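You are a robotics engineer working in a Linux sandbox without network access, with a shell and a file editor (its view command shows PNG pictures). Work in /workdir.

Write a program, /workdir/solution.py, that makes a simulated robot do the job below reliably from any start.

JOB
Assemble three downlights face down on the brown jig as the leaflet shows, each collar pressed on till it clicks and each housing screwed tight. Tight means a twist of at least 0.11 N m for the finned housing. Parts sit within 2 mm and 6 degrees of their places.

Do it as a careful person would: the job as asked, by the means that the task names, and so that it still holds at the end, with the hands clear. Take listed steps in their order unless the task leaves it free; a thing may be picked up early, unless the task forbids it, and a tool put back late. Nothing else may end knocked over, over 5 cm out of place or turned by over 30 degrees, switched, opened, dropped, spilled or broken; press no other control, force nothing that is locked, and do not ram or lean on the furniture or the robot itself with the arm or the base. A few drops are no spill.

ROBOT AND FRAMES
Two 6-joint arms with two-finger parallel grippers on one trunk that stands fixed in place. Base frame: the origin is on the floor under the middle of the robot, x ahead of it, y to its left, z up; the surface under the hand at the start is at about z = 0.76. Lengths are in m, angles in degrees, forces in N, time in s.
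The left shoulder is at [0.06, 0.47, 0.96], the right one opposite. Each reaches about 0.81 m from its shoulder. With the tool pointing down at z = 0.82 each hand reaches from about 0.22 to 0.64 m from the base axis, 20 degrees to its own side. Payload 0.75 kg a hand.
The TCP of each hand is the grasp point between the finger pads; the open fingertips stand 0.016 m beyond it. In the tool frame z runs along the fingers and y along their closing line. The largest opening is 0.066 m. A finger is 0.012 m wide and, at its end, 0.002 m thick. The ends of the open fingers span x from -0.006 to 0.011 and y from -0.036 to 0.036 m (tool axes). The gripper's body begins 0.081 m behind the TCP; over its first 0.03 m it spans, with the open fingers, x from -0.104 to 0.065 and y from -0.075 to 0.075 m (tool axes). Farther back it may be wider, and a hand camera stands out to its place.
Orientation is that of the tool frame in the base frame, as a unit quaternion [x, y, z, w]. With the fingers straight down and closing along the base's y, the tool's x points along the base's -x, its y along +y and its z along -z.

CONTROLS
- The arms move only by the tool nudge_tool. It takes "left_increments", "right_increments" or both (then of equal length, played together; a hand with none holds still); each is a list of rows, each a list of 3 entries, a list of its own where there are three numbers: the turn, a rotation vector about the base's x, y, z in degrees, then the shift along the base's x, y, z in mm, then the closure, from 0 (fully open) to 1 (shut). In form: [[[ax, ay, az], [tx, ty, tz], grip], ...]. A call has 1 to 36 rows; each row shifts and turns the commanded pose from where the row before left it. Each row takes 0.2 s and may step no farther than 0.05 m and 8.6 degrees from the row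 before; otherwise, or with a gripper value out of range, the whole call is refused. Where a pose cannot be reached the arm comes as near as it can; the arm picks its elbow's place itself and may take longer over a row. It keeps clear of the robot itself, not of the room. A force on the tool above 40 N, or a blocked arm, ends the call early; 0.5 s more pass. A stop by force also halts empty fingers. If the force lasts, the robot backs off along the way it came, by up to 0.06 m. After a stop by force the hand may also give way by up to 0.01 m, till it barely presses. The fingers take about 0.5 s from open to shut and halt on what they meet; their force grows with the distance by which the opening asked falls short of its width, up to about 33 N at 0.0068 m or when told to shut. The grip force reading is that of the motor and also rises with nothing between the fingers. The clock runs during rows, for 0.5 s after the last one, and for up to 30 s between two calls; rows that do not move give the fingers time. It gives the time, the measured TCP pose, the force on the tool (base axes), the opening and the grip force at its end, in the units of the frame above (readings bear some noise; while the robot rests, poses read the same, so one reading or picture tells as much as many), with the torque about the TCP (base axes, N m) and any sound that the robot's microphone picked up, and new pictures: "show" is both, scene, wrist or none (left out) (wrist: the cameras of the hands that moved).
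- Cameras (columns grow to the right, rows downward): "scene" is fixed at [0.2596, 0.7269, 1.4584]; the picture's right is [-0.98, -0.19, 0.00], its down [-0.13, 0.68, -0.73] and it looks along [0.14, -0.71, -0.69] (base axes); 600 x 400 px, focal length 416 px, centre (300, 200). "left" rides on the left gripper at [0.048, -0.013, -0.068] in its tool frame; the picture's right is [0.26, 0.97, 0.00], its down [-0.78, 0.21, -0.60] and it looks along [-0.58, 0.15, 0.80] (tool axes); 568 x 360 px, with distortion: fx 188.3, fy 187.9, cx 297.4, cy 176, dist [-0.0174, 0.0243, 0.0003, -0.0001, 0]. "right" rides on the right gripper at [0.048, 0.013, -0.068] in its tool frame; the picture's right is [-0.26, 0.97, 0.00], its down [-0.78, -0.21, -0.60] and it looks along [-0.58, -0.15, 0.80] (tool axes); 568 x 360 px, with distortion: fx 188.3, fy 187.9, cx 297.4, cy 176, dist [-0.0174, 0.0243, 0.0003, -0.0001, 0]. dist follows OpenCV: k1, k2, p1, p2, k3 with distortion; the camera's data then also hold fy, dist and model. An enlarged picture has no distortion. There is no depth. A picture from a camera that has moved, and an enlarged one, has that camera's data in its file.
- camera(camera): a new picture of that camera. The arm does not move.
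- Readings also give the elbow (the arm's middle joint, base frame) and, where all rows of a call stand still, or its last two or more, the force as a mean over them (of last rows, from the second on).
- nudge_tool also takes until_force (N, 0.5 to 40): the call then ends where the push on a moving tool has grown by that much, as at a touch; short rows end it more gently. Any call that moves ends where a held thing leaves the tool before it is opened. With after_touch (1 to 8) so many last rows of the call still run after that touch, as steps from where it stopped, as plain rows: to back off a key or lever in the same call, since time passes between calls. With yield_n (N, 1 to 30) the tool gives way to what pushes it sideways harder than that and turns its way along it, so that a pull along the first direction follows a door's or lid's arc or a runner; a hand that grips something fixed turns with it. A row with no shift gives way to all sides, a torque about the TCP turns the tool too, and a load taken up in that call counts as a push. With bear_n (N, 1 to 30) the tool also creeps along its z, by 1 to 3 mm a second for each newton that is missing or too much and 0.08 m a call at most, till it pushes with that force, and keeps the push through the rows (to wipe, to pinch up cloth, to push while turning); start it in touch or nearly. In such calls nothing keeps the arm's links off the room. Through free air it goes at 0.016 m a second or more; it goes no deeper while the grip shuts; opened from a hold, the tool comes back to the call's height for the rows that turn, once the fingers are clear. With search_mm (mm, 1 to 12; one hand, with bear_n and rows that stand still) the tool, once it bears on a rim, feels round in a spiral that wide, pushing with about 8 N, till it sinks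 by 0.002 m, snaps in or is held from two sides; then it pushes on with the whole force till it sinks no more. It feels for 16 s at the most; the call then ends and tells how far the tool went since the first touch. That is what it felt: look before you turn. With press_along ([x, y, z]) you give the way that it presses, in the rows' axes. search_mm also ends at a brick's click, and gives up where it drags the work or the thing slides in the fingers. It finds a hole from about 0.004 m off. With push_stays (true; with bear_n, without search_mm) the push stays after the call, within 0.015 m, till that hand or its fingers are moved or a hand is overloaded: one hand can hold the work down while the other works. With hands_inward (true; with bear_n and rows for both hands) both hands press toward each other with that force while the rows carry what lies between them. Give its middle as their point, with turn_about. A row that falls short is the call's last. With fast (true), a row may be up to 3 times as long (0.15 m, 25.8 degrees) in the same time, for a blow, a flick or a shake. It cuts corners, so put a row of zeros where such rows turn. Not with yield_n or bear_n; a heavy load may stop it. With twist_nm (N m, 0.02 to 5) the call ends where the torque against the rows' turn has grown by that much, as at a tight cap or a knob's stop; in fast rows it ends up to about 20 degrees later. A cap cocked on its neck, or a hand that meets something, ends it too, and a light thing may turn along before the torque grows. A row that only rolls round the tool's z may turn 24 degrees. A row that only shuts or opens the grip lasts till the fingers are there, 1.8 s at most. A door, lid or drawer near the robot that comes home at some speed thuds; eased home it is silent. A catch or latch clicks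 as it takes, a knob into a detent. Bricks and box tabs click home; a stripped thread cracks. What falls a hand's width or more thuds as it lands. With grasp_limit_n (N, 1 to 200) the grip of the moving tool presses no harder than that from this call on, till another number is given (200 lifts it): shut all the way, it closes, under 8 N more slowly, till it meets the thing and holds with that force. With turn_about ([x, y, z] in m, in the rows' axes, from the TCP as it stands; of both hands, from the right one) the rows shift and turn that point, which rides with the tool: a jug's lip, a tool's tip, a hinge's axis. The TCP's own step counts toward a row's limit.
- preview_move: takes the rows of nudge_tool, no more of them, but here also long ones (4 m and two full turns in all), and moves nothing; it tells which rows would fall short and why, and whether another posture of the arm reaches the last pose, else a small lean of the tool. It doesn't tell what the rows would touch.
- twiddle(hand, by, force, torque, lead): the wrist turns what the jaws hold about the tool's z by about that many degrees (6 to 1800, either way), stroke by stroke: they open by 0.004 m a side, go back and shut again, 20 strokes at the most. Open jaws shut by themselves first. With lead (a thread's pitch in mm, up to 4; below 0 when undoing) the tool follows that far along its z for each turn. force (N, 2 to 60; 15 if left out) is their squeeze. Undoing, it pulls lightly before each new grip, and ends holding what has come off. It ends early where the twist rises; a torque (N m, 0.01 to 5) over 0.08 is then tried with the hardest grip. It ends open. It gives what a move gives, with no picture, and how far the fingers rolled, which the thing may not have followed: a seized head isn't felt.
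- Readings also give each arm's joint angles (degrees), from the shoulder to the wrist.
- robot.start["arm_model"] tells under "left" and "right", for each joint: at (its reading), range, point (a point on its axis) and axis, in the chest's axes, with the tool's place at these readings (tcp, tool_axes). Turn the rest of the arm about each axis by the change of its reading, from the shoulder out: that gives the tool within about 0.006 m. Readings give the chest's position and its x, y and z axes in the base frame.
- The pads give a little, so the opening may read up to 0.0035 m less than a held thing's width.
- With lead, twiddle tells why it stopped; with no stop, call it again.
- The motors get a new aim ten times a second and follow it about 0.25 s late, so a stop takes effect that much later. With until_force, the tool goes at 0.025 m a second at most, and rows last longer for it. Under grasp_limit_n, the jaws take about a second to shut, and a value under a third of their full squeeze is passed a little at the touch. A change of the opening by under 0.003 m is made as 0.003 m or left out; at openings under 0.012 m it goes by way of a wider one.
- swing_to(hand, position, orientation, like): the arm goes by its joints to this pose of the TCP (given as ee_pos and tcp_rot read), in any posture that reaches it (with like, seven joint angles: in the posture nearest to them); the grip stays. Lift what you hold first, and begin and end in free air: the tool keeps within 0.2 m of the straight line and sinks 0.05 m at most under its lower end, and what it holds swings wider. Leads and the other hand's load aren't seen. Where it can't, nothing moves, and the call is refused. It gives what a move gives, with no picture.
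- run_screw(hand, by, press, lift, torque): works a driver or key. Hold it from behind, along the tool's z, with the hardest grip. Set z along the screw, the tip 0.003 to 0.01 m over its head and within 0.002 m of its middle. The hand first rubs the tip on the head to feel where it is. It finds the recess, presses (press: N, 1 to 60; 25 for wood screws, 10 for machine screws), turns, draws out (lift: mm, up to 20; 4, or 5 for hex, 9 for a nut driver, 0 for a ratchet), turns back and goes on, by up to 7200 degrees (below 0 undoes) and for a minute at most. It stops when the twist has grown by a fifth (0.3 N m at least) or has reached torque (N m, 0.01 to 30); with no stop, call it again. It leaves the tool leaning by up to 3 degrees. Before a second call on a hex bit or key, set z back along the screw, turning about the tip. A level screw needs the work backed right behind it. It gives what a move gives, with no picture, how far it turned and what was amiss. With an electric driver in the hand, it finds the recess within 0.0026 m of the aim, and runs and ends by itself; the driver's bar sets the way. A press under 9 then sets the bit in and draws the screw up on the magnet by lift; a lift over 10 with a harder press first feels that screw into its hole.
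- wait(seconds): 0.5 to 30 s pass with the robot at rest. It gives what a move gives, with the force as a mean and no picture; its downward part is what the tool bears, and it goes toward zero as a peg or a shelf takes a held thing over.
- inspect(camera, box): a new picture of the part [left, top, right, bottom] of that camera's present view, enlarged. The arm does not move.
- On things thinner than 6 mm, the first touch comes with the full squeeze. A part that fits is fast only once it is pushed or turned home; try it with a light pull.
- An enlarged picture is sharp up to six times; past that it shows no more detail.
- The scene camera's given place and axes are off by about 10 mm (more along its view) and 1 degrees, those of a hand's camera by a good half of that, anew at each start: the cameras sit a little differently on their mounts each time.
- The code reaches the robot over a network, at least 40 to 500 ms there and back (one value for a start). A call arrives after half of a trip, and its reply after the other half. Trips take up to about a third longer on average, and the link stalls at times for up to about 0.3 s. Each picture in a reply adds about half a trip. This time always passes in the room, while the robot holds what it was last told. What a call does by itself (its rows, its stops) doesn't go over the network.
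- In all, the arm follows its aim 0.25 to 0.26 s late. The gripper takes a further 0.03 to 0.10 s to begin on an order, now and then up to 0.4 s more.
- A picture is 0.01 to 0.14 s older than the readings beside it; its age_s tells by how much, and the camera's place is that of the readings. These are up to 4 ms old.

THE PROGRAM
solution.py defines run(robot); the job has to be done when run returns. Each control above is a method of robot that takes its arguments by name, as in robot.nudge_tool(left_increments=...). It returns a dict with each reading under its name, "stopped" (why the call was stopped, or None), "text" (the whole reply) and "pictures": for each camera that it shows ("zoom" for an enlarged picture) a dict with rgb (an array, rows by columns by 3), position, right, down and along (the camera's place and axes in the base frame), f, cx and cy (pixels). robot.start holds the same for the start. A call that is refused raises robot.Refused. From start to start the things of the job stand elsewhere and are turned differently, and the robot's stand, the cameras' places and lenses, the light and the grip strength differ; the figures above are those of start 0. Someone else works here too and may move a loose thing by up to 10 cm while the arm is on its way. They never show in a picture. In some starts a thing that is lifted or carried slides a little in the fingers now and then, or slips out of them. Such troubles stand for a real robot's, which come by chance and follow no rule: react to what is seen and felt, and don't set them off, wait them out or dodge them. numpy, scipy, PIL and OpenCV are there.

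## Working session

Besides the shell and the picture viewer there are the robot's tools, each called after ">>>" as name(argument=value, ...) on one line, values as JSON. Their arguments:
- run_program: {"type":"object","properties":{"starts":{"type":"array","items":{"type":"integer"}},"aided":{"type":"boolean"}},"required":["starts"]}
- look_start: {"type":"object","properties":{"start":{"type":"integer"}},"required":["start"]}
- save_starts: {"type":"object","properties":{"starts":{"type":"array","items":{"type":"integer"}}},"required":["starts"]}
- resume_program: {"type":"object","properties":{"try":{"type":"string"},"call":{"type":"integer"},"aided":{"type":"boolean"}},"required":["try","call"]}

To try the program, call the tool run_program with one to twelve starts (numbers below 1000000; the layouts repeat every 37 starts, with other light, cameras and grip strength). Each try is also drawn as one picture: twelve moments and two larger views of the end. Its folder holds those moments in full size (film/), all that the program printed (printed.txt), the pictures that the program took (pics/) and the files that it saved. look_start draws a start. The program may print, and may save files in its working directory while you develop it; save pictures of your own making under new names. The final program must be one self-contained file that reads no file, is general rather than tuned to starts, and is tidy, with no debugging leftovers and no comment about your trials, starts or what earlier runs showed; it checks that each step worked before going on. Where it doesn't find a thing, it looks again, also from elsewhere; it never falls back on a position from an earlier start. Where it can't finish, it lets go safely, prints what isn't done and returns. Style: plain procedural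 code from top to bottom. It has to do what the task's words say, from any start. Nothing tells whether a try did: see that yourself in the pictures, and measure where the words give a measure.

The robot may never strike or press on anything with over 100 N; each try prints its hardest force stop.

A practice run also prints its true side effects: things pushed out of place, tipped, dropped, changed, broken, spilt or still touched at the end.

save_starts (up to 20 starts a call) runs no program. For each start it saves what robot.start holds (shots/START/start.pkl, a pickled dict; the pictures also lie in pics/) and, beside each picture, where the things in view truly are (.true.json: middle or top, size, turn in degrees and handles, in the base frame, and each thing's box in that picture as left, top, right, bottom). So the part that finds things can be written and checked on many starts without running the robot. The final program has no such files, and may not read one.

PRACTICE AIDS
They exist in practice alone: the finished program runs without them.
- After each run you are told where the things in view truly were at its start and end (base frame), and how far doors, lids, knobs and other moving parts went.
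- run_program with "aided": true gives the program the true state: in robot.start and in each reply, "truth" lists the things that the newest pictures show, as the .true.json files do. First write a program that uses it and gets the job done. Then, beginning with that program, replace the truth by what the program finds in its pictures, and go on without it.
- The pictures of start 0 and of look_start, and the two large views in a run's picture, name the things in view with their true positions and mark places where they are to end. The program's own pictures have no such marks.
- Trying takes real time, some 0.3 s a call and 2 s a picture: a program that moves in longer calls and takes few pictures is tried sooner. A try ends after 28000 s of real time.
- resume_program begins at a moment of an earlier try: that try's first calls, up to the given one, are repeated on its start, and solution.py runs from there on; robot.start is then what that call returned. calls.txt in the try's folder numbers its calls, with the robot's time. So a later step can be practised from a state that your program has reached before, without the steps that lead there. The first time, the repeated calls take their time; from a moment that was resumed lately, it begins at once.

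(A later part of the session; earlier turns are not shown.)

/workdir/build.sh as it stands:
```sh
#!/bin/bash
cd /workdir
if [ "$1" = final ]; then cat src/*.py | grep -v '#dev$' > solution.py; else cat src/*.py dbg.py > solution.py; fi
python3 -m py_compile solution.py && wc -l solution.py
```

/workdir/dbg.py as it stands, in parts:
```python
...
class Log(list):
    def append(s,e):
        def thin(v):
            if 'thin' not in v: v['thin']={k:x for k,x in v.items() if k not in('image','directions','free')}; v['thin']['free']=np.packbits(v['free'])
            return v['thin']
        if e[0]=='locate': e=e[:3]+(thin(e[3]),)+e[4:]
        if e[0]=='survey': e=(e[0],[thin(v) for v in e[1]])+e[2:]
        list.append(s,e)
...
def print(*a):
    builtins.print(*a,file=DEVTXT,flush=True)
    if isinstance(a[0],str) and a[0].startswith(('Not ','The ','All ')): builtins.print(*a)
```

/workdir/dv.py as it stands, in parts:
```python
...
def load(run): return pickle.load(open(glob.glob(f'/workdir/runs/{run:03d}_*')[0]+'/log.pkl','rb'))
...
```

View /workdir/runs/046_start31/film.png

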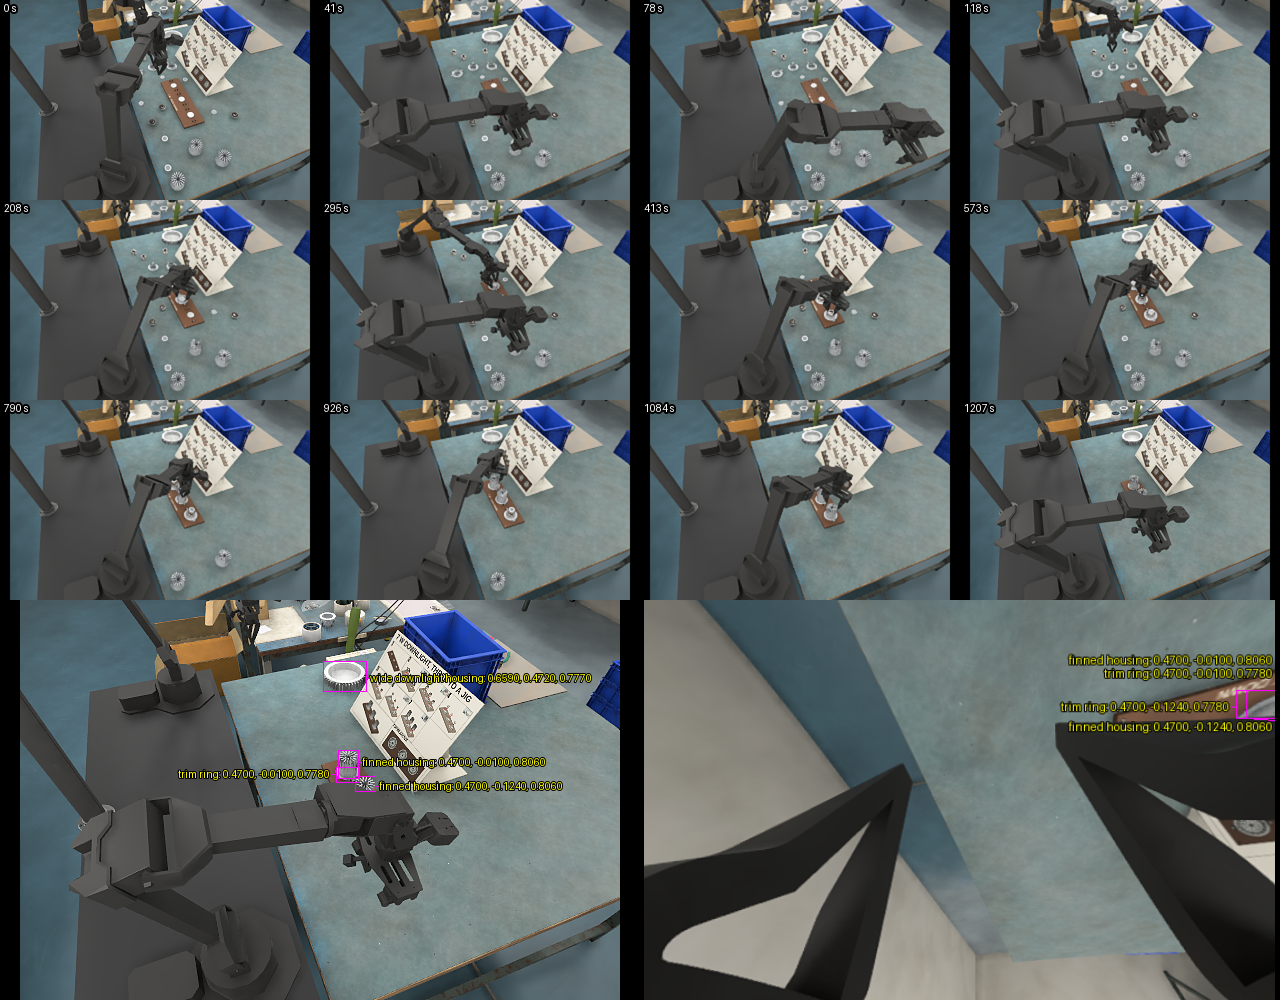

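```bash
cd /workdir; ./build.sh
```

```text
1625 solution.py
```

>>> run_program(starts=[31,68,58,60,65,66], aided=true)

```text
start 31: the program ran to its end; ended at 1231 s after 677 calls; force stops 1, the hardest at 40 N; side effects: none; picture: runs/047_start31/film.png
truly, at the start (base frame, m): trim ring middle [0.297, 0.186, 0.766], turned -158.0 degrees; small bowl middle [0.331, 0.398, 0.773], turned -43.0 degrees; led module middle [0.561, 0.021, 0.765], turned 51.0 degrees; trim ring middle [0.414, 0.209, 0.766], turned -106.0 degrees; small bowl middle [0.381, 0.321, 0.773], turned -173.0 degrees; spot lens middle [0.25, -0.066, 0.765], turned 168.0 degrees; led module middle [0.257, -0.457, 0.765], turned -18.0 degrees; trim ring middle [0.533, 0.174, 0.766], turned -70.0 degrees; small bowl middle [0.546, 0.332, 0.773], turned -18.0 degrees; led module middle [0.295, -0.319, 0.765], turned -153.0 degrees; small collar middle [0.267, -0.212, 0.771], turned 163.0 degrees; finned housing middle [0.27, -0.529, 0.791], turned 14.0 degrees; small collar middle [0.349, -0.141, 0.771], turned 72.0 degrees; finned housing middle [0.405, -0.42, 0.791], turned 92.0 degrees; small collar middle [0.686, -0.321, 0.771], turned -43.0 degrees; finned housing middle [0.494, -0.508, 0.791], turned 34.0 degrees
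truly, at the end (base frame, m): trim ring middle [0.47, -0.125, 0.778], turned 90.0 degrees; small bowl middle [0.47, -0.125, 0.788], turned -115.0 degrees; led module middle [0.469, -0.01, 0.817], turned 40.0 degrees; trim ring middle [0.47, -0.24, 0.778], turned -90.0 degrees; small bowl middle [0.47, -0.24, 0.788], turned 114.0 degrees; spot lens middle [0.47, -0.124, 0.804], turned 145.0 degrees; trim ring middle [0.47, -0.01, 0.778], turned -89.0 degrees; small bowl middle [0.47, -0.01, 0.788], turned -78.0 degrees; led module middle [0.471, -0.125, 0.817], turned -144.0 degrees; small collar middle [0.47, -0.125, 0.805], turned 150.0 degrees; finned housing middle [0.47, -0.24, 0.806], turned -126.0 degrees; small collar middle [0.47, -0.24, 0.805], turned 49.0 degrees; finned housing middle [0.47, -0.125, 0.806], turned -62.0 degrees; finned housing middle [0.47, -0.01, 0.806], turned -93.0 degrees; wide downlight housing middle [0.659, 0.472, 0.777], turned -90.0 degrees
The housing has slipped out of the fingers.
The housing is missing and is looked for.
All three downlights are assembled.

start 68: the program ran to its end; ended at 1316 s after 662 calls; force stops 0; side effects: none; picture: runs/047_start68/film.png
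truly, at the start (base frame, m): trim ring middle [0.297, 0.186, 0.766], turned -158.0 degrees; small bowl middle [0.331, 0.398, 0.773], turned -43.0 degrees; led module middle [0.561, 0.021, 0.765], turned 51.0 degrees; trim ring middle [0.414, 0.209, 0.766], turned -106.0 degrees; small bowl middle [0.381, 0.321, 0.773], turned -173.0 degrees; spot lens middle [0.25, -0.066, 0.765], turned 168.0 degrees; led module middle [0.257, -0.457, 0.765], turned -18.0 degrees; trim ring middle [0.533, 0.174, 0.766], turned -70.0 degrees; led module middle [0.295, -0.319, 0.765], turned -153.0 degrees; small collar middle [0.267, -0.212, 0.771], turned 163.0 degrees; finned housing middle [0.27, -0.529, 0.791], turned 14.0 degrees; small collar middle [0.349, -0.141, 0.771], turned 72.0 degrees; finned housing middle [0.405, -0.42, 0.791], turned 92.0 degrees; small collar middle [0.686, -0.321, 0.771], turned -43.0 degrees; finned housing middle [0.494, -0.508, 0.791], turned 34.0 degrees; downlight leaflet middle [0.704, 0.069, 0.893], turned -87.0 degrees
truly, at the end (base frame, m): trim ring middle [0.47, -0.124, 0.778], turned 90.0 degrees; small bowl middle [0.47, -0.125, 0.788], turned -120.0 degrees; led module middle [0.47, -0.01, 0.817], turned 40.0 degrees; trim ring middle [0.47, -0.24, 0.778], turned -90.0 degrees; small bowl middle [0.47, -0.24, 0.788], turned 114.0 degrees; spot lens middle [0.47, -0.125, 0.804], turned 140.0 degrees; trim ring middle [0.47, -0.01, 0.778], turned -90.0 degrees; led module middle [0.471, -0.125, 0.817], turned -147.0 degrees; small collar middle [0.47, -0.125, 0.805], turned 145.0 degrees; finned housing middle [0.47, -0.24, 0.806], turned -126.0 degrees; small collar middle [0.47, -0.24, 0.805], turned 48.0 degrees; finned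 housing middle [0.47, -0.124, 0.806], turned -58.0 degrees; finned housing middle [0.47, -0.01, 0.806], turned -95.0 degrees; wide downlight housing middle [0.659, 0.472, 0.777], turned -90.0 degrees
All three downlights are assembled.

start 58: the program ran to its end; ended at 1551 s after 716 calls; force stops 0; side effects: none; picture: runs/047_start58/film.png
truly, at the start (base frame, m): trim ring middle [0.573, 0.176, 0.766], turned -17.0 degrees; small bowl middle [0.386, 0.413, 0.773], turned 32.0 degrees; led module middle [0.298, -0.458, 0.765], turned 27.0 degrees; trim ring middle [0.377, 0.147, 0.766], turned -96.0 degrees; small bowl middle [0.638, 0.356, 0.773], turned -24.0 degrees; led module middle [0.34, -0.048, 0.765], turned 0.0 degrees; trim ring middle [0.511, 0.305, 0.766], turned -172.0 degrees; small bowl middle [0.467, 0.389, 0.773], turned 10.0 degrees; spot lens middle [0.38, -0.105, 0.765], turned 122.0 degrees; led module middle [0.425, -0.276, 0.765], turned 50.0 degrees; small collar middle [0.297, -0.335, 0.771], turned -111.0 degrees; finned housing middle [0.35, -0.227, 0.791], turned 24.0 degrees; small collar middle [0.448, -0.339, 0.771], turned 24.0 degrees; finned housing middle [0.426, -0.425, 0.791], turned -145.0 degrees; small collar middle [0.528, -0.319, 0.771], turned 10.0 degrees; finned housing middle [0.645, -0.377, 0.791], turned 130.0 degrees
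truly, at the end (base frame, m): trim ring middle [0.52, -0.075, 0.778], turned -90.0 degrees; small bowl middle [0.52, -0.075, 0.788], turned -32.0 degrees; led module middle [0.52, 0.04, 0.817], turned 106.0 degrees; trim ring middle [0.52, 0.04, 0.778], turned -90.0 degrees; small bowl middle [0.52, 0.04, 0.788], turned -55.0 degrees; led module middle [0.519, -0.075, 0.817], turned -11.0 degrees; trim ring middle [0.52, -0.19, 0.778], turned 90.0 degrees; led module middle [0.52, -0.191, 0.817], turned 53.0 degrees; small collar middle [0.52, 0.04, 0.805], turned 4.0 degrees; finned housing middle [0.52, 0.04, 0.806], turned -115.0 degrees; small collar middle [0.52, -0.19, 0.805], turned 48.0 degrees; finned housing middle [0.52, -0.19, 0.806], turned 56.0 degrees; finned housing middle [0.52, -0.075, 0.806], turned -20.0 degrees; wide downlight housing middle [0.709, 0.522, 0.777], turned -90.0 degrees
All three downlights are assembled.

start 60: the program ran to its end; ended at 1460 s after 780 calls; force stops 0; side effects: none; picture: runs/047_start60/film.png
truly, at the start (base frame, m): trim ring middle [0.336, 0.193, 0.766], turned 116.0 degrees; small bowl middle [0.334, 0.33, 0.773], turned 23.0 degrees; led module middle [0.38, 0.053, 0.765], turned -127.0 degrees; trim ring middle [0.442, 0.204, 0.766], turned -88.0 degrees; small bowl middle [0.38, 0.422, 0.773], turned 3.0 degrees; led module middle [0.681, -0.253, 0.765], turned -22.0 degrees; trim ring middle [0.553, 0.214, 0.766], turned 46.0 degrees; small bowl middle [0.709, 0.34, 0.773], turned 123.0 degrees; spot lens middle [0.428, 0.118, 0.765], turned -116.0 degrees; led module middle [0.403, -0.172, 0.765], turned -140.0 degrees; small collar middle [0.313, -0.241, 0.771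], turned 166.0 degrees; finned housing middle [0.367, -0.477, 0.791], turned 49.0 degrees; small collar middle [0.622, -0.238, 0.771], turned -112.0 degrees; finned housing middle [0.511, -0.454, 0.791], turned -63.0 degrees; small collar middle [0.603, -0.159, 0.771], turned 115.0 degrees; finned housing middle [0.584, -0.327, 0.791], turned 16.0 degrees
truly, at the end (base frame, m): trim ring middle [0.52, -0.19, 0.778], turned 90.0 degrees; small bowl middle [0.519, -0.19, 0.788], turned -39.0 degrees; led module middle [0.52, -0.075, 0.817], turned -149.0 degrees; trim ring middle [0.52, 0.04, 0.778], turned -89.0 degrees; small bowl middle [0.52, 0.04, 0.788], turned 34.0 degrees; trim ring middle [0.52, -0.076, 0.778], turned -89.0 degrees; small bowl middle [0.52, -0.075, 0.788], turned 69.0 degrees; led module middle [0.52, -0.19, 0.817], turned -153.0 degrees; small collar middle [0.519, -0.19, 0.805], turned 154.0 degrees; finned housing middle [0.52, 0.04, 0.806], turned -50.0 degrees; small collar middle [0.52, -0.075, 0.805], turned -84.0 degrees; finned housing middle [0.52, -0.076, 0.806], turned 157.0 degrees; finned housing middle [0.52, -0.19, 0.806], turned -144.0 degrees; wide downlight housing middle [0.709, 0.522, 0.777], turned -90.0 degrees
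The lens does not sit right and is fitted anew.
All three downlights are assembled.

start 65: the program ran to its end; ended at 1392 s after 777 calls; force stops 0; side effects: none; picture: runs/047_start65/film.png
truly, at the start (base frame, m): trim ring middle [0.326, 0.275, 0.766], turned -122.0 degrees; small bowl middle [0.252, 0.397, 0.773], turned -98.0 degrees; led module middle [0.286, -0.039, 0.765], turned 111.0 degrees; trim ring middle [0.364, 0.135, 0.766], turned -118.0 degrees; small bowl middle [0.422, 0.417, 0.773], turned 159.0 degrees; led module middle [0.281, -0.308, 0.765], turned 40.0 degrees; trim ring middle [0.508, 0.181, 0.766], turned -3.0 degrees; small bowl middle [0.639, 0.395, 0.773], turned 171.0 degrees; spot lens middle [0.249, -0.165, 0.765], turned 171.0 degrees; led module middle [0.448, -0.297, 0.765], turned -162.0 degrees; small collar middle [0.315, -0.218, 0.771], turned 139.0 degrees; finned housing middle [0.647, -0.364, 0.791], turned -179.0 degrees; small collar middle [0.354, -0.099, 0.771], turned -25.0 degrees; finned housing middle [0.353, -0.379, 0.791], turned 16.0 degrees; small collar middle [0.641, -0.263, 0.771], turned 26.0 degrees; finned housing middle [0.558, -0.364, 0.791], turned -92.0 degrees
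truly, at the end (base frame, m): trim ring middle [0.47, -0.191, 0.778], turned -89.0 degrees; small bowl middle [0.47, -0.19, 0.788], turned -157.0 degrees; led module middle [0.47, -0.19, 0.817], turned 89.0 degrees; trim ring middle [0.47, 0.04, 0.778], turned -90.0 degrees; small bowl middle [0.47, 0.04, 0.788], turned 122.0 degrees; trim ring middle [0.47, -0.075, 0.778], turned -90.0 degrees; small bowl middle [0.47, -0.075, 0.788], turned 87.0 degrees; led module middle [0.47, -0.076, 0.817], turned -156.0 degrees; finned housing middle [0.47, -0.191, 0.806], turned 32.0 degrees; small collar middle [0.47, -0.19, 0.805], turned -36.0 degrees; finned housing middle [0.47, 0.04, 0.806], turned -114.0 degrees; finned housing middle [0.47, -0.075, 0.806], turned 118.0 degrees; wide downlight housing middle [0.659, 0.522, 0.777], turned -90.0 degrees
The ring is missing and is looked for.
The lens does not go onto its seat and is put down for a new grip.
All three downlights are assembled.

start 66: the program ran to its end; ended at 1248 s after 693 calls; force stops 0; side effects: none; picture: runs/047_start66/film.png
truly, at the start (base frame, m): trim ring middle [0.333, 0.143, 0.766], turned -3.0 degrees; small bowl middle [0.335, 0.228, 0.773], turned 179.0 degrees; led module middle [0.353, -0.183, 0.765], turned 161.0 degrees; trim ring middle [0.545, 0.09, 0.766], turned 60.0 degrees; small bowl middle [0.362, 0.367, 0.773], turned 169.0 degrees; led module middle [0.63, -0.222, 0.765], turned -8.0 degrees; trim ring middle [0.424, 0.27, 0.766], turned 70.0 degrees; small bowl middle [0.581, 0.265, 0.773], turned 49.0 degrees; led module middle [0.337, -0.289, 0.765], turned 133.0 degrees; small collar middle [0.402, -0.276, 0.771], turned 151.0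 degrees; finned housing middle [0.377, -0.443, 0.791], turned 129.0 degrees; small collar middle [0.445, -0.354, 0.771], turned -173.0 degrees; finned housing middle [0.565, -0.367, 0.791], turned 0.0 degrees; small collar middle [0.634, -0.457, 0.771], turned -47.0 degrees; finned housing middle [0.656, -0.358, 0.791], turned -120.0 degrees
truly, at the end (base frame, m): trim ring middle [0.52, -0.241, 0.778], turned -90.0 degrees; small bowl middle [0.52, -0.125, 0.788], turned 139.0 degrees; led module middle [0.519, -0.125, 0.817], turned 159.0 degrees; trim ring middle [0.52, -0.011, 0.778], turned 90.0 degrees; led module middle [0.521, -0.009, 0.817], turned 19.0 degrees; trim ring middle [0.52, -0.126, 0.778], turned 91.0 degrees; small bowl middle [0.52, -0.01, 0.788], turned 50.0 degrees; led module middle [0.52, -0.24, 0.817], turned 122.0 degrees; small collar middle [0.52, -0.24, 0.805], turned 140.0 degrees; finned housing middle [0.52, -0.241, 0.806], turned -30.0 degrees; small collar middle [0.52, -0.01, 0.805], turned -96.0 degrees; finned housing middle [0.52, -0.126, 0.806], turned -149.0 degrees; finned housing middle [0.52, -0.011, 0.806], turned 100.0 degrees; wide downlight housing middle [0.709, 0.472, 0.777], turned -90.0 degrees
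All three downlights are assembled.
```

```bash
cd /workdir; python3 st.py 47; grep -n -B6 -A6 'STOPPED.*force\|STOPPED.*blocked' runs/047_start31/dev.txt | cut -c1-220 | head -60
```

```text
047_start31 found 19  rin:l0> rin:r0d rin:l0> rin:r0d rin:l21d bow:l0> S:stopped in row 1 (left hand): the force on the tool passed its bow:r0d bow:l0> bow:r0d bow:l21d len:r0d len:r8dL len:l15d col:r0dp col:r0dp col:r21ddp led:r0d led:r0d led:l27d hou:r0 !The housing has slipped out of the finge! !The housing is missing and is looked for! hou:r0dT903 hou:r15dT911 hou:r0dT906 cpu=93
047_start58 found 18  rin:l15d rin:l0> rin:r8d rin:l8> rin:r8d bow:l15d bow:l0> bow:r8d bow:l0> bow:r15d len:r0dL len:r15mmdd len:l15d col:r0dp col:r8dp col:r8> col:l15dp led:r0d led:r15d led:r0> led:l21md hou:r15mdT907 hou:r0> hou:l21mdT904 hou:r0dT906 cpu=98
047_start60 found 18  rin:l15d rin:l0> rin:r0d rin:l0> rin:r15d len:r40>mm bow:l15d bow:l0> bow:r0d bow:l27> bow:r15d len:r0d len:l15d[3.2] !The lens does not sit right and is fitte! len:l15dddLdd len:l0> len:r8d col:r0mdp col:r15dp col:r15> col:l15dp led:r0md led:r15d led:r21>mmmm led:l15d hou:r15dT906 hou:r0> hou:l15dT903 hou:r0mdT906 cpu=106
047_start65 found 19  rin:l8d rin:l0> rin:r0LP !The ring is missing and is looked for.! rin:r8d rin:l0> rin:r0d bow:l8d bow:l0> bow:r0md bow:l8> bow:r8d len:r0dL len:r0d len:r15> len:l8Lddddd !The lens does not go onto its seat and i! len:l8d col:r0dp col:r0dp col:r15> col:l8dp led:r0d led:r8d led:r0> led:l8d hou:r8dT905 hou:r0> hou:l8mdT908 hou:r8mmmmdT904 cpu=106
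047_start66 found 18  rin:l0> rin:r0d rin:l0> rin:r8md rin:l27d bow:l0> bow:r0d bow:l0> bow:r8d bow:l27d len:r0mLdL len:r0d len:r32>mm len:r21d col:r0dp col:r8dp col:r21dp led:r0d led:r8d led:r21d hou:r8dT906 hou:r21dT908 hou:r0dT909 cpu=90
047_start68 found 18  rin:l0> rin:r0d rin:l0> rin:r0d rin:l15d bow:l0> bow:r0d bow:l0> bow:r0d bow:l21d len:r0d len:r8md len:l15d col:r0dp col:r0dp col:r21mmmdp led:r0d led:r0d led:l27md hou:r0dT903 hou:r15dT909 hou:r0dT904 cpu=91
76-     base  jig 0.75 [-0.34  0.01  0.    0.03  0.17  0.06]
77-     after  ring 0.89 [ 0.13 -0.4   0.16  0.14  0.16 -0.36]
78-   after [ 0.13 -0.4   0.16] off 0.3 rin(470,-10,12-25,t0,y-90)
79-bowl [0.34 0.4  0.76] left 4.0 [-10. -60.   0.] [0.32 0.03 0.76] t=298.8 call=176 cpu=54
80-     fetch  bowl 0.94 [-0.68 -0.57  0.25  0.12 -0.21 -0.  ]
81-     fetch  bowl 0.93 [-0.   -0.02  0.17  0.01  0.04  0.  ]
82:   STOPPED stopped in row 1 (left hand): the force on the tool passed its limit at 40 N (the readings are from after the stop); the commanded pose is now the measured one
83-   width 0.0309 [-1.68  1.21 -0.03  0.11  0.68 -0.13]
84-     held  bowl 0.91 [ 0.71  1.31  1.18  2.05 -2.11 -0.01]
85-   set down [-0.73  0.24  0.49]
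86-bowl [0.32 0.03 0.76] right 0.0 [60. 40.  0.] None t=327.8 call=191 cpu=55
87-     fetch  bowl 0.97 [ 0.78  0.11 -1.26  0.02 -0.22  0.  ]
88-     fetch  bowl 0.93 [ 0.07 -0.14  0.24 -0.04 -0.   -0.01]
```

```bash
cd /workdir; sed -n 176,190p runs/047_start31/calls.txt; python3 - <<'E'
import pickle,numpy as np
np.set_printoptions(precision=2,suppress=True,linewidth=200)
L=pickle.load(open('runs/047_start31/log.pkl','rb'))
n=0
for i,e in enumerate(L):
    if e[0]=='follow' and e[5] and n<1:
        print('stopped follow',i,e[1],e[6:],np.degrees(e[2][[0,1,-1]]),np.degrees(e[4])); n+=1
idx=[i for i,e in enumerate(L) if e[0]=='locate' and e[1]=='fetch' and e[2]=='bowl'][1]
for e in L[idx-2:idx+8]:
    if e[0]=='follow': print(e[1],e[5:],len(e[2]),np.degrees(e[2][0]),np.degrees(e[2][-1]),np.degrees(e[4]))
    elif e[0]=='truth': print('truth',[(t['name'],t['centre']) for t in (e[1]['things'] if isinstance(e[1],dict) else e[1])][:8])
    else: print(e[0],e[1])
E
```

```text
176 298.9 s inspect
177 307.4 s nudge_tool
178 309.0 s nudge_tool
179 309.1 s inspect
180 311.3 s nudge_tool
181 311.4 s inspect
182 313.3 s nudge_tool
183 314.2 s nudge_tool
184 315.0 s swing_to
185 319.4 s nudge_tool
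186 320.9 s nudge_tool
187 320.9 s inspect
188 324.1 s nudge_tool
189 324.9 s swing_to
190 326.2 s nudge_tool
stopped follow 709 right ['housing', 'travel', 1062] [[  7.53  27.85 107.26   1.41  45.57  -3.27]
 [  7.53  26.53 106.87   1.42  47.29  -3.28]
 [ 39.36  53.46  45.51   1.44  81.97  -1.39]] [  7.98  18.79 102.4    1.33  59.54  -3.08]
truth [('trim ring', [0.471, -0.125, 0.778]), ('small bowl', [0.331, 0.398, 0.773]), ('led module', [0.561, 0.021, 0.765]), ('trim ring', [0.47, -0.24, 0.778]), ('small bowl', [0.381, 0.321, 0.773]), ('spot lens', [0.25, -0.066, 0.765]), ('led module', [0.257, -0.457, 0.765]), ('trim ring', [0.47, -0.01, 0.778])]
look left
locate fetch
left [False, None, 'descend', 498] 6 [-15.81  20.32 122.73   2.55  37.74  -6.27] [-15.88  22.69 122.99   2.51  34.97  -6.11] [-15.87  22.92 122.91   2.59  35.38  -6.23]
left [False, 'bowl', 'travel', 1062] 19 [-15.69  22.76 122.89   2.4   35.69  -5.7 ] [-62.01  54.24  60.36   2.31  66.89  -2.16] [-62.11  54.24  60.56   2.31  66.98  -2.21]
left [False, 'bowl', 'travel', 1063] 4 [-62.11  54.24  60.56   2.31  66.98  -2.21] [-62.01  54.79  60.58   2.31  66.12  -2.15] [-62.09  54.81  60.54   2.39  66.17  -2.22]
truth [('trim ring', [0.471, -0.125, 0.778]), ('small bowl', [0.306, 0.02, 0.788]), ('led module', [0.561, 0.021, 0.765]), ('trim ring', [0.47, -0.24, 0.778]), ('small bowl', [0.381, 0.321, 0.773]), ('spot lens', [0.25, -0.066, 0.765]), ('led module', [0.257, -0.457, 0.765]), ('trim ring', [0.47, -0.01, 0.778])]
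look left
locate held
left [False, 'bowl', 'set_down', 1242] 12 [-62.04  54.9   60.38   2.4   66.28  -2.21] [-60.87  56.02  61.91  -0.9   62.89   0.49] [-60.88  55.76  61.89  -1.01  63.29   0.5 ]
```

```bash
cd /workdir; awk '/^lens/{n++} n==3||n==4' runs/047_start60/dev.txt | cut -c1-170 | head -64
```

```text
lens [0.42 0.11 0.76] left 5.1 [-40. -40.  15.] None t=524.0 call=296 cpu=71
     fetch  lens 0.92 [-0.15 -1.6  -0.58 -0.02  0.    0.  ]
     fetch  lens 0.93 [-0.4  -0.28 -0.09 -0.01 -0.02  0.  ]
   width 0.0252 [ 1.37 -0.52 -0.08  0.05 -0.13 -0.17]
     held  lens 0.83 [ 0.24 -0.17  0.35  0.03 -0.19  0.  ]
     base  ring 0.8 [ 0.02 -0.32 -0.19 -0.01 -0.03  0.04]
     held  lens 0.87 [-0.01 -0.01  0.   -0.04  0.04 -0.  ]
     base  ring 0.76 [-0.05 -0.35 -0.17  0.01 -0.03 -0.1 ]
   aim [-0.97 -1.92 11.86]
     held  lens 0.9 [ 0.08 -0.01 -0.09  0.03 -0.13  0.  ]
     base  ring 0.75 [ 0.04 -0.4  -0.72  0.05 -0.06 -0.27]
   down [ 0.83 -0.71  0.14] off 0.2 rin(520,40,12-25,t0,y-90) bow(521,40,15-41,t0) len(521,39,38-49,t0)
     base  ring 0.78 [ 0.12 -0.15 -0.32 -0.02 -0.07  0.03]
     after  lens 0.85 [ 1.81 -1.69  1.82 -3.97 -4.25  0.02]
   after [ 1.81 -1.69  1.82] off 3.2 rin(520,40,12-25,t0,y-90) bow(520,40,15-41,t0) len(522,38,38-52,t7)
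The lens does not sit right and is fitted anew.
lens [0.52 0.03 0.8 ] left 6.4 [-40. -40.  15.] None t=553.9 call=314 cpu=73
     fetch  lens 0.85 [ 0.42 -0.07 -0.07 -0.38 -0.47  0.2 ]
     fetch  lens 0.85 [-0.26 -0.21 -0.19 -0.21 -0.22  0.  ]
   width 0.0252 [-0.57 -0.38 -1.05 -0.14  0.06  0.02]
     held  lens 0.87 [ 0.41 -0.39  0.22 -1.04  0.16  0.01]
     base  ring 0.81 [ 0.31 -0.3  -0.23  0.1  -0.03 -0.13]
     held  lens 0.84 [-0.04 -0.01  0.01 -0.04  0.06 -0.  ]
     base  ring 0.82 [ 1.89 -2.25  0.24  0.03 -0.02 -0.02]
   aim [ 1.18 -0.04 28.09]
     held  lens 0.86 [-0.03  0.    0.04  0.01  0.09 -0.01]
     base  ring 0.85 [ 1.64 -2.07 -0.06  0.01 -0.04 -0.07]
   down [ 3.49 -4.09 26.3 ] off 26.9 rin(520,39,12-25,t0,y-90) bow(520,40,15-41,t0) len(524,36,64-76,t3)
     held  lens 0.85 [0.01 0.02 0.01 0.06 0.   0.  ]
     base  ring 0.82 [ 1.99 -2.12  0.28  0.01 -0.04 -0.1 ]
   aim [ 3.7  -4.37 27.69]
     held  lens 0.84 [ 0.   -0.02 -0.   -0.04 -0.01 -0.  ]
     base  ring 0.83 [ 1.94 -2.01 -0.   -0.01 -0.05 -0.04]
   down [ 3.54 -3.75 28.08] off 28.7 rin(520,39,12-25,t0,y-90) bow(520,40,15-41,t0) len(524,36,65-78,t3)
     held  lens 0.86 [ 0.02 -0.02 -0.03 -0.04 -0.01 -0.  ]
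     base  ring 0.82 [ 2.3  -1.99  0.08  0.02 -0.04  0.09]
   aim [ 5.42 -5.41 21.64]
     held  lens 0.87 [ 0.03 -0.   -0.02  0.29  0.13  0.01]
     base  ring 0.79 [ 0.55 -1.23 -0.25  0.03 -0.05 -0.11]
   down [ 0.76 -0.14 13.96] off 14.2 rin(520,39,12-25,t0,y-90) bow(520,40,15-41,t0) len(521,39,52-63,t1)
     held  lens 0.88 [ 0.01  0.01 -0.    0.02 -0.02  0.  ]
     base  ring 0.77 [ 0.85 -1.29  0.    0.06 -0.03 -0.22]
   aim [ 3.   -2.1  15.29]
     held  lens 0.62 [-0.73  0.37  0.21  0.16 -0.48  0.02]
     held LOOSE lens 0.83 [-0.14  0.16 -0.13  2.94  3.36 -0.23]
     base  ring 0.79 [ 0.39 -0.85 -0.36  0.09 -0.04 -0.23]
   down [-1.86  0.95  1.43] off 2.3 rin(520,39,12-25,t0,y-90) bow(520,39,15-41,t0) len(518,40,39-52,t4)
     held  lens 0.84 [-0.23  0.17  0.27  0.31  0.35 -0.  ]
     base  ring 0.81 [ 0.53 -0.84 -0.08  0.04 -0.02  0.02]
   aim [ 2.2  -3.19 23.19]
     held  lens 0.79 [ 0.02  0.   -0.03  0.14  0.06  0.  ]
     base  ring 0.76 [-0.44  0.04 -0.48  0.07 -0.04 -0.31]
   down [-0.05  0.54  0.15] off 0.2 rin(520,40,12-25,t0,y-90) bow(520,40,15-41,t0) len(520,41,38-49,t0)
     base  ring 0.77 [-0.27  0.27 -0.28  0.07 -0.03  0.03]
     after  lens 0.85 [-0.78 -1.04  0.19 -0.02  0.13  0.  ]
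   after [-0.78 -1.04  0.19] off 0.2 rin(520,40,12-25,t0,y-90) bow(520,40,15-41,t0) len(519,39,38-49,t0)
```

```bash
cd /workdir; awk '/^lens/{n++} n==4' runs/047_start65/dev.txt | cut -c1-170 | head -50; cat lv.py | head -40
```

```text
lens [0.27 0.08 0.76] left 1.8 [-60. -50.   8.] None t=547.7 call=328 cpu=72
     fetch  lens 0.92 [ 1.64  0.56 -1.14  0.05 -0.15 -0.01]
     fetch  lens 0.92 [-0.13  0.13  0.16  0.04 -0.1  -0.  ]
   width 0.0259 [-0.62 -0.39 -0.85  0.23  0.   -0.13]
     held  lens 0.55 [ 0.78  0.34  1.43 -1.34  2.26  0.01]
     held LOOSE lens 0.89 [-0.67  0.12  1.95 -3.42  7.88  0.02]
     base  ring 0.83 [ 0.31  0.43  0.14  0.16 -0.09 -0.13]
     held  lens 0.88 [-0.05 -0.    0.01  0.    0.08  0.  ]
     base  ring 0.81 [ 0.2   0.67 -0.03  0.16 -0.06 -0.23]
   aim [ 0.2  -0.24  8.43]
     held  lens 0.86 [ 0.01 -0.01 -0.03 -0.02 -0.03  0.  ]
     base  ring 0.8 [ 0.54  0.42  0.09  0.16 -0.11 -0.25]
   down [ 0.81 -1.62  3.34] off 3.5 rin(470,40,12-25,t0,y-90) bow(471,40,15-41,t0) len(471,39,41-52,t1)
     held  lens 0.87 [-0.03  0.02  0.03  0.02  0.02  0.  ]
     base  ring 0.81 [-0.45  0.04  0.01  0.17 -0.09 -0.49]
   aim [ 1.42 -1.25 10.26]
     held  lens 0.88 [ 0.02  0.03  0.02  0.05 -0.05  0.  ]
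     base  ring 0.79 [ 0.1   0.06 -0.07  0.19 -0.09 -0.26]
   down [ 0.13 -0.15  3.01] off 3.1 rin(470,40,12-25,t0,y-90) bow(470,39,15-41,t0) len(470,40,41-52,t0)
     held  lens 0.86 [ 0.04 -0.04 -0.06 -0.03 -0.03 -0.  ]
     base  ring 0.8 [-0.13 -0.15  0.07  0.17 -0.09 -0.27]
   aim [ 0.29 -0.7  11.04]
     held  lens 0.89 [-0.03  0.01  0.03 -0.01 -0.03  0.  ]
     base  ring 0.76 [ 0.19 -0.16 -0.05  0.18 -0.07 -0.23]
   down [-0.1  -1.12  3.1 ] off 3.3 rin(470,40,12-25,t0,y-90) bow(470,40,15-41,t0) len(470,39,41-52,t1)
     held  lens 0.87 [ 0.04 -0.03 -0.06 -0.03 -0.03 -0.  ]
     base  ring 0.82 [-0.08 -0.48 -0.08  0.16 -0.07 -0.27]
   aim [-0.23 -2.58 10.99]
     held  lens 0.87 [-0.02  0.03  0.04  0.    0.01 -0.  ]
     base  ring 0.78 [ 0.48 -0.25  0.12  0.17 -0.08 -0.11]
   down [ 0.02 -0.44  3.11] off 3.2 rin(470,40,12-25,t0,y-90) bow(470,40,15-41,t0) len(470,39,41-52,t0)
     held  lens 0.88 [ 0.01 -0.01 -0.02  0.03  0.    0.  ]
     base  ring 0.83 [ 0.05 -0.39  0.09  0.15 -0.1   0.01]
   aim [ 1.19 -2.8  12.53]
     held  lens 0.89 [-0.01  0.01  0.04  0.06 -0.03  0.  ]
     base  ring 0.79 [ 0.46 -0.25  0.04  0.18 -0.08  0.06]
   down [-0.52 -0.68  3.06] off 3.2 rin(470,40,12-25,t0,y-90) bow(470,40,15-41,t0) len(470,39,41-52,t1)
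The lens does not go onto its seat and is put down for a new grip.
     held  lens 0.9 [ 0.11 -0.    0.02  0.07 -0.14 -0.  ]
   set down [0.19 0.84 0.18]
"""view logged fits: lv.py run start kind tag[,tag] [first] [n]"""
from dv import *
def entries(run,s):
    L=loads(run,s); out=[]; T=None
    for e in L:
        if e[0]=='truth': T=e[1]
        if e[0]=='locate': out.append(dict(tag=e[1],kind=e[2],view=e[3],guess=e[4],slack=e[5],others=e[6],fit=e[7],truth=T,run=run,s=s))
    return out
def show(E,cols=4,scale=0.75,overlay=True,out='v/a.png',pose=lambda e:e['fit']['pose']):
    ims=[]
    for e in E:
        v=e['view']; P=pose(e)
        pts=visible_edges(v,SHAPES[e['kind']],P)[0] if overlay else np.zeros((0,3))
        im=draw(v,[(apply(P,pts),(255,0,0))] if len(pts) else [],1)
        im=np.ascontiguousarray(im[::-1,::-1])
        cv2.putText(im,f"{e['tag']} {e['kind']} {e['fit']['share']:.2f}",(5,20),0,0.6,(255,255,0),2); ims.append(im)
    montage(ims,cols,out,scale)
if __name__=='__main__':
    a=sys.argv
    E=[e for e in entries(int(a[1]),int(a[2])) if e['kind']==a[3] and e['tag'] in a[4].split(',')]
    print(len(E)); f=int(a[5]) if len(a)>5 else 0; n=int(a[6]) if len(a)>6 else 12; st=int(a[7]) if len(a)>7 else 1
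    show(E[f::st][:n],3,1.0)
```

```bash
cd /workdir; ./build.sh final; cmp solution.py old/final_b.py && echo same
```

```text
1547 solution.py
same
```

>>> run_program(starts=[32,33,34,35,36])

```text
start 32: the program ran to its end; ended at 1304 s after 717 calls; force stops 0; side effects: none; picture: runs/048_start32/film.png
truly, at the start (base frame, m): trim ring middle [0.335, 0.236, 0.766], turned 71.0 degrees; small bowl middle [0.338, 0.339, 0.773], turned -162.0 degrees; spot lens middle [0.271, -0.087, 0.765], turned 136.0 degrees; led module middle [0.326, -0.18, 0.765], turned -101.0 degrees; trim ring middle [0.3, 0.429, 0.766], turned 4.0 degrees; small bowl middle [0.569, 0.445, 0.773], turned -18.0 degrees; led module middle [0.276, -0.17, 0.765], turned 86.0 degrees; trim ring middle [0.279, 0.121, 0.766], turned 8.0 degrees; small bowl middle [0.41, 0.42, 0.773], turned -32.0 degrees; led module middle [0.24, -0.295, 0.765], turned -128.0 degrees; small collar middle [0.335, -0.277, 0.771], turned 122.0 degrees; finned housing middle [0.31, -0.377, 0.791], turned -160.0 degrees; small collar middle [0.506, -0.259, 0.771], turned 111.0 degrees; finned housing middle [0.417, -0.402, 0.791], turned 179.0 degrees; small collar middle [0.689, -0.392, 0.771], turned -3.0 degrees; finned housing middle [0.646, -0.2, 0.791], turned 64.0 degrees
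truly, at the end (base frame, m): trim ring middle [0.47, 0.09, 0.778], turned 89.0 degrees; small bowl middle [0.47, -0.14, 0.788], turned 136.0 degrees; spot lens middle [0.47, -0.14, 0.804], turned 114.0 degrees; led module middle [0.47, -0.139, 0.817], turned -114.0 degrees; trim ring middle [0.47, -0.025, 0.778], turned -89.0 degrees; led module middle [0.47, -0.025, 0.817], turned 22.0 degrees; trim ring middle [0.47, -0.141, 0.778], turned -89.0 degrees; small bowl middle [0.47, -0.025, 0.788], turned -125.0 degrees; small collar middle [0.47, -0.14, 0.805], turned 119.0 degrees; finned housing middle [0.47, 0.09, 0.806], turned 100.0 degrees; small collar middle [0.47, -0.025, 0.805], turned 129.0 degrees; finned housing middle [0.47, -0.025, 0.806], turned 0.0 degrees; finned housing middle [0.47, -0.141, 0.806], turned -118.0 degrees; wide downlight housing middle [0.659, 0.572, 0.777], turned -90.0 degrees
The housing is missing and is looked for.
All three downlights are assembled.

start 33: the program ran to its end; ended at 1223 s after 686 calls; force stops 0; side effects: none; picture: runs/048_start33/film.png
truly, at the start (base frame, m): trim ring middle [0.333, 0.067, 0.766], turned 144.0 degrees; small bowl middle [0.308, 0.279, 0.773], turned 132.0 degrees; spot lens middle [0.414, -0.091, 0.765], turned -157.0 degrees; led module middle [0.413, -0.35, 0.765], turned -153.0 degrees; trim ring middle [0.485, 0.062, 0.766], turned -175.0 degrees; small bowl middle [0.444, 0.211, 0.773], turned 177.0 degrees; spot lens middle [0.34, -0.191, 0.765], turned -159.0 degrees; led module middle [0.542, -0.389, 0.765], turned 122.0 degrees; trim ring middle [0.502, 0.323, 0.766], turned -159.0 degrees; small bowl middle [0.574, 0.183, 0.773], turned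 69.0 degrees; spot lens middle [0.393, -0.181, 0.765], turned 166.0 degrees; led module middle [0.601, -0.366, 0.765], turned -113.0 degrees; small collar middle [0.309, -0.399, 0.771], turned 108.0 degrees; finned housing middle [0.417, -0.269, 0.791], turned -121.0 degrees; small collar middle [0.443, -0.453, 0.771], turned 45.0 degrees; finned housing middle [0.754, -0.392, 0.791], turned -124.0 degrees
truly, at the end (base frame, m): trim ring middle [0.52, -0.175, 0.778], turned 91.0 degrees; small bowl middle [0.52, -0.29, 0.788], turned 67.0 degrees; spot lens middle [0.52, -0.175, 0.804], turned -178.0 degrees; trim ring middle [0.52, -0.06, 0.778], turned 90.0 degrees; small bowl middle [0.52, -0.175, 0.788], turned 116.0 degrees; spot lens middle [0.521, -0.06, 0.804], turned -113.0 degrees; led module middle [0.52, -0.174, 0.817], turned 141.0 degrees; trim ring middle [0.52, -0.29, 0.778], turned 91.0 degrees; small bowl middle [0.52, -0.06, 0.788], turned 17.0 degrees; spot lens middle [0.52, -0.29, 0.804], turned 143.0 degrees; finned housing middle [0.52, -0.175, 0.806], turned 61.0 degrees; finned housing middle [0.52, -0.29, 0.806], turned 105.0 degrees; finned housing middle [0.52, -0.06, 0.806], turned 24.0 degrees; wide downlight housing middle [0.709, 0.422, 0.777], turned -90.0 degrees
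All three downlights are assembled.

start 34: the program ran to its end; ended at 1140 s after 652 calls; force stops 0; side effects: none; picture: runs/048_start34/film.png
truly, at the start (base frame, m): trim ring middle [0.278, 0.033, 0.766], turned 154.0 degrees; small bowl middle [0.545, -0.015, 0.773], turned -10.0 degrees; spot lens middle [0.268, 0.125, 0.765], turned -22.0 degrees; led module middle [0.419, -0.54, 0.765], turned -12.0 degrees; trim ring middle [0.446, 0.032, 0.766], turned 102.0 degrees; small bowl middle [0.337, -0.087, 0.773], turned -103.0 degrees; led module middle [0.316, -0.312, 0.765], turned 115.0 degrees; trim ring middle [0.515, 0.219, 0.766], turned 139.0 degrees; small bowl middle [0.313, 0.21, 0.773], turned 20.0 degrees; spot lens middle [0.373, -0.352, 0.765], turned 21.0 degrees; led module middle [0.253, -0.209, 0.765], turned 59.0 degrees; small collar middle [0.331, -0.186, 0.771], turned -28.0 degrees; finned housing middle [0.278, -0.629, 0.791], turned 94.0 degrees; small collar middle [0.584, -0.206, 0.771], turned 6.0 degrees; finned housing middle [0.662, -0.593, 0.791], turned -23.0 degrees; small collar middle [0.577, -0.284, 0.771], turned -29.0 degrees
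truly, at the end (base frame, m): trim ring middle [0.47, -0.11, 0.778], turned 89.0 degrees; small bowl middle [0.47, -0.11, 0.788], turned 17.0 degrees; spot lens middle [0.469, -0.11, 0.804], turned -64.0 degrees; trim ring middle [0.47, -0.226, 0.778], turned 90.0 degrees; small bowl middle [0.47, -0.225, 0.788], turned -135.0 degrees; led module middle [0.469, -0.11, 0.817], turned 122.0 degrees; trim ring middle [0.47, -0.339, 0.778], turned 89.0 degrees; small bowl middle [0.47, -0.34, 0.788], turned -55.0 degrees; spot lens middle [0.469, -0.225, 0.804], turned 29.0 degrees; led module middle [0.47, -0.34, 0.817], turned 14.0 degrees; small collar middle [0.47, -0.34, 0.805], turned -63.0 degrees; finned housing middle [0.47, -0.226, 0.806], turned -15.0 degrees; finned housing middle [0.47, -0.339, 0.806], turned -174.0 degrees; finned housing middle [0.47, -0.11, 0.806], turned 49.0 degrees; wide downlight housing middle [0.659, 0.372, 0.777], turned -90.0 degrees; LED test bulb middle [0.567, 0.599, 0.69], turned 0.0 degrees
The collar is missing and is looked for.
All three downlights are assembled.

start 35: the program ran to its end; ended at 1287 s after 710 calls; force stops 0; side effects: none; picture: runs/048_start35/film.png
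truly, at the start (base frame, m): trim ring middle [0.284, 0.215, 0.766], turned -94.0 degrees; small bowl middle [0.371, 0.48, 0.773], turned -137.0 degrees; led module middle [0.258, -0.356, 0.765], turned 80.0 degrees; trim ring middle [0.407, 0.329, 0.766], turned -158.0 degrees; small bowl middle [0.264, 0.372, 0.773], turned -46.0 degrees; led module middle [0.422, -0.274, 0.765], turned 174.0 degrees; trim ring middle [0.54, 0.249, 0.766], turned -84.0 degrees; small bowl middle [0.492, 0.452, 0.773], turned 157.0 degrees; led module middle [0.563, -0.13, 0.765], turned 117.0 degrees; small collar middle [0.305, -0.01, 0.771], turned 166.0 degrees; finned housing middle [0.583, -0.229, 0.791], turned 84.0 degrees; small collar middle [0.384, -0.141, 0.771], turned 8.0 degrees; finned housing middle [0.343, -0.389, 0.791], turned 142.0 degrees; small collar middle [0.498, -0.297, 0.771], turned 5.0 degrees; finned housing middle [0.543, -0.372, 0.791], turned -164.0 degrees
truly, at the end (base frame, m): trim ring middle [0.47, 0.09, 0.778], turned -89.0 degrees; small bowl middle [0.47, 0.09, 0.788], turned -176.0 degrees; trim ring middle [0.47, -0.139, 0.778], turned 91.0 degrees; small bowl middle [0.47, -0.14, 0.788], turned -114.0 degrees; led module middle [0.471, -0.14, 0.817], turned -178.0 degrees; trim ring middle [0.47, -0.025, 0.778], turned -89.0 degrees; small collar middle [0.47, -0.14, 0.805], turned 147.0 degrees; finned housing middle [0.47, -0.139, 0.806], turned -73.0 degrees; small collar middle [0.47, 0.09, 0.805], turned 78.0 degrees; finned housing middle [0.47, 0.09, 0.806], turned 24.0 degrees; small collar middle [0.47, -0.025, 0.805], turned 38.0 degrees; finned housing middle [0.47, -0.025, 0.806], turned 58.0 degrees; wide downlight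 housing middle [0.659, 0.572, 0.777], turned -90.0 degrees
The ring is missing and is looked for.
All three downlights are assembled.

start 36: the program ran to its end; ended at 1301 s after 678 calls; force stops 0; side effects: none; picture: runs/048_start36/film.png
truly, at the start (base frame, m): trim ring middle [0.358, 0.096, 0.766], turned 54.0 degrees; small bowl middle [0.326, 0.435, 0.773], turned 41.0 degrees; spot lens middle [0.269, 0.057, 0.765], turned -171.0 degrees; led module middle [0.501, -0.299, 0.765], turned 99.0 degrees; trim ring middle [0.42, 0.276, 0.766], turned -90.0 degrees; small bowl middle [0.324, 0.328, 0.773], turned 103.0 degrees; spot lens middle [0.333, -0.051, 0.765], turned -42.0 degrees; led module middle [0.312, -0.149, 0.765], turned 155.0 degrees; trim ring middle [0.554, 0.22, 0.766], turned -87.0 degrees; small bowl middle [0.527, 0.393, 0.773], turned 107.0 degrees; spot lens middle [0.251, -0.182, 0.765], turned -136.0 degrees; led module middle [0.608, -0.257, 0.765], turned 105.0 degrees; small collar middle [0.565, -0.421, 0.771], turned 0.0 degrees; finned housing middle [0.278, -0.368, 0.791], turned -40.0 degrees; small collar middle [0.6, -0.343, 0.771], turned 55.0 degrees; finned housing middle [0.417, -0.316, 0.791], turned 12.0 degrees
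truly, at the end (base frame, m): trim ring middle [0.47, -0.026, 0.778], turned 91.0 degrees; small bowl middle [0.47, -0.025, 0.788], turned 62.0 degrees; trim ring middle [0.47, 0.09, 0.778], turned -90.0 degrees; small bowl middle [0.47, -0.14, 0.788], turned 33.0 degrees; spot lens middle [0.47, -0.025, 0.804], turned -50.0 degrees; trim ring middle [0.47, -0.141, 0.778], turned -89.0 degrees; finned housing middle [0.47, 0.09, 0.806], turned -150.0 degrees; finned housing middle [0.47, -0.026, 0.806], turned -177.0 degrees; finned housing middle [0.47, -0.141, 0.806], turned -11.0 degrees; wide downlight housing middle [0.659, 0.572, 0.777], turned -90.0 degrees
All three downlights are assembled.
```

```bash
cd /workdir; python3 - <<'E'
import glob,cv2,numpy as np
ims=[]
for d in sorted(glob.glob('runs/046_*')+glob.glob('runs/048_*')):
    f=sorted(glob.glob(d+'/film/11_*'))[0]; im=cv2.imread(f); im=cv2.resize(im,(480,320),interpolation=cv2.INTER_AREA)
    cv2.putText(im,d.split('_')[1],(5,22),0,0.7,(0,255,255),2); ims.append(im)
ims.append(np.zeros_like(ims[0]))
cv2.imwrite('v/ends.png',np.vstack([np.hstack(ims[i:i+3]) for i in range(0,12,3)]))
E
```

```text
(no output)
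```

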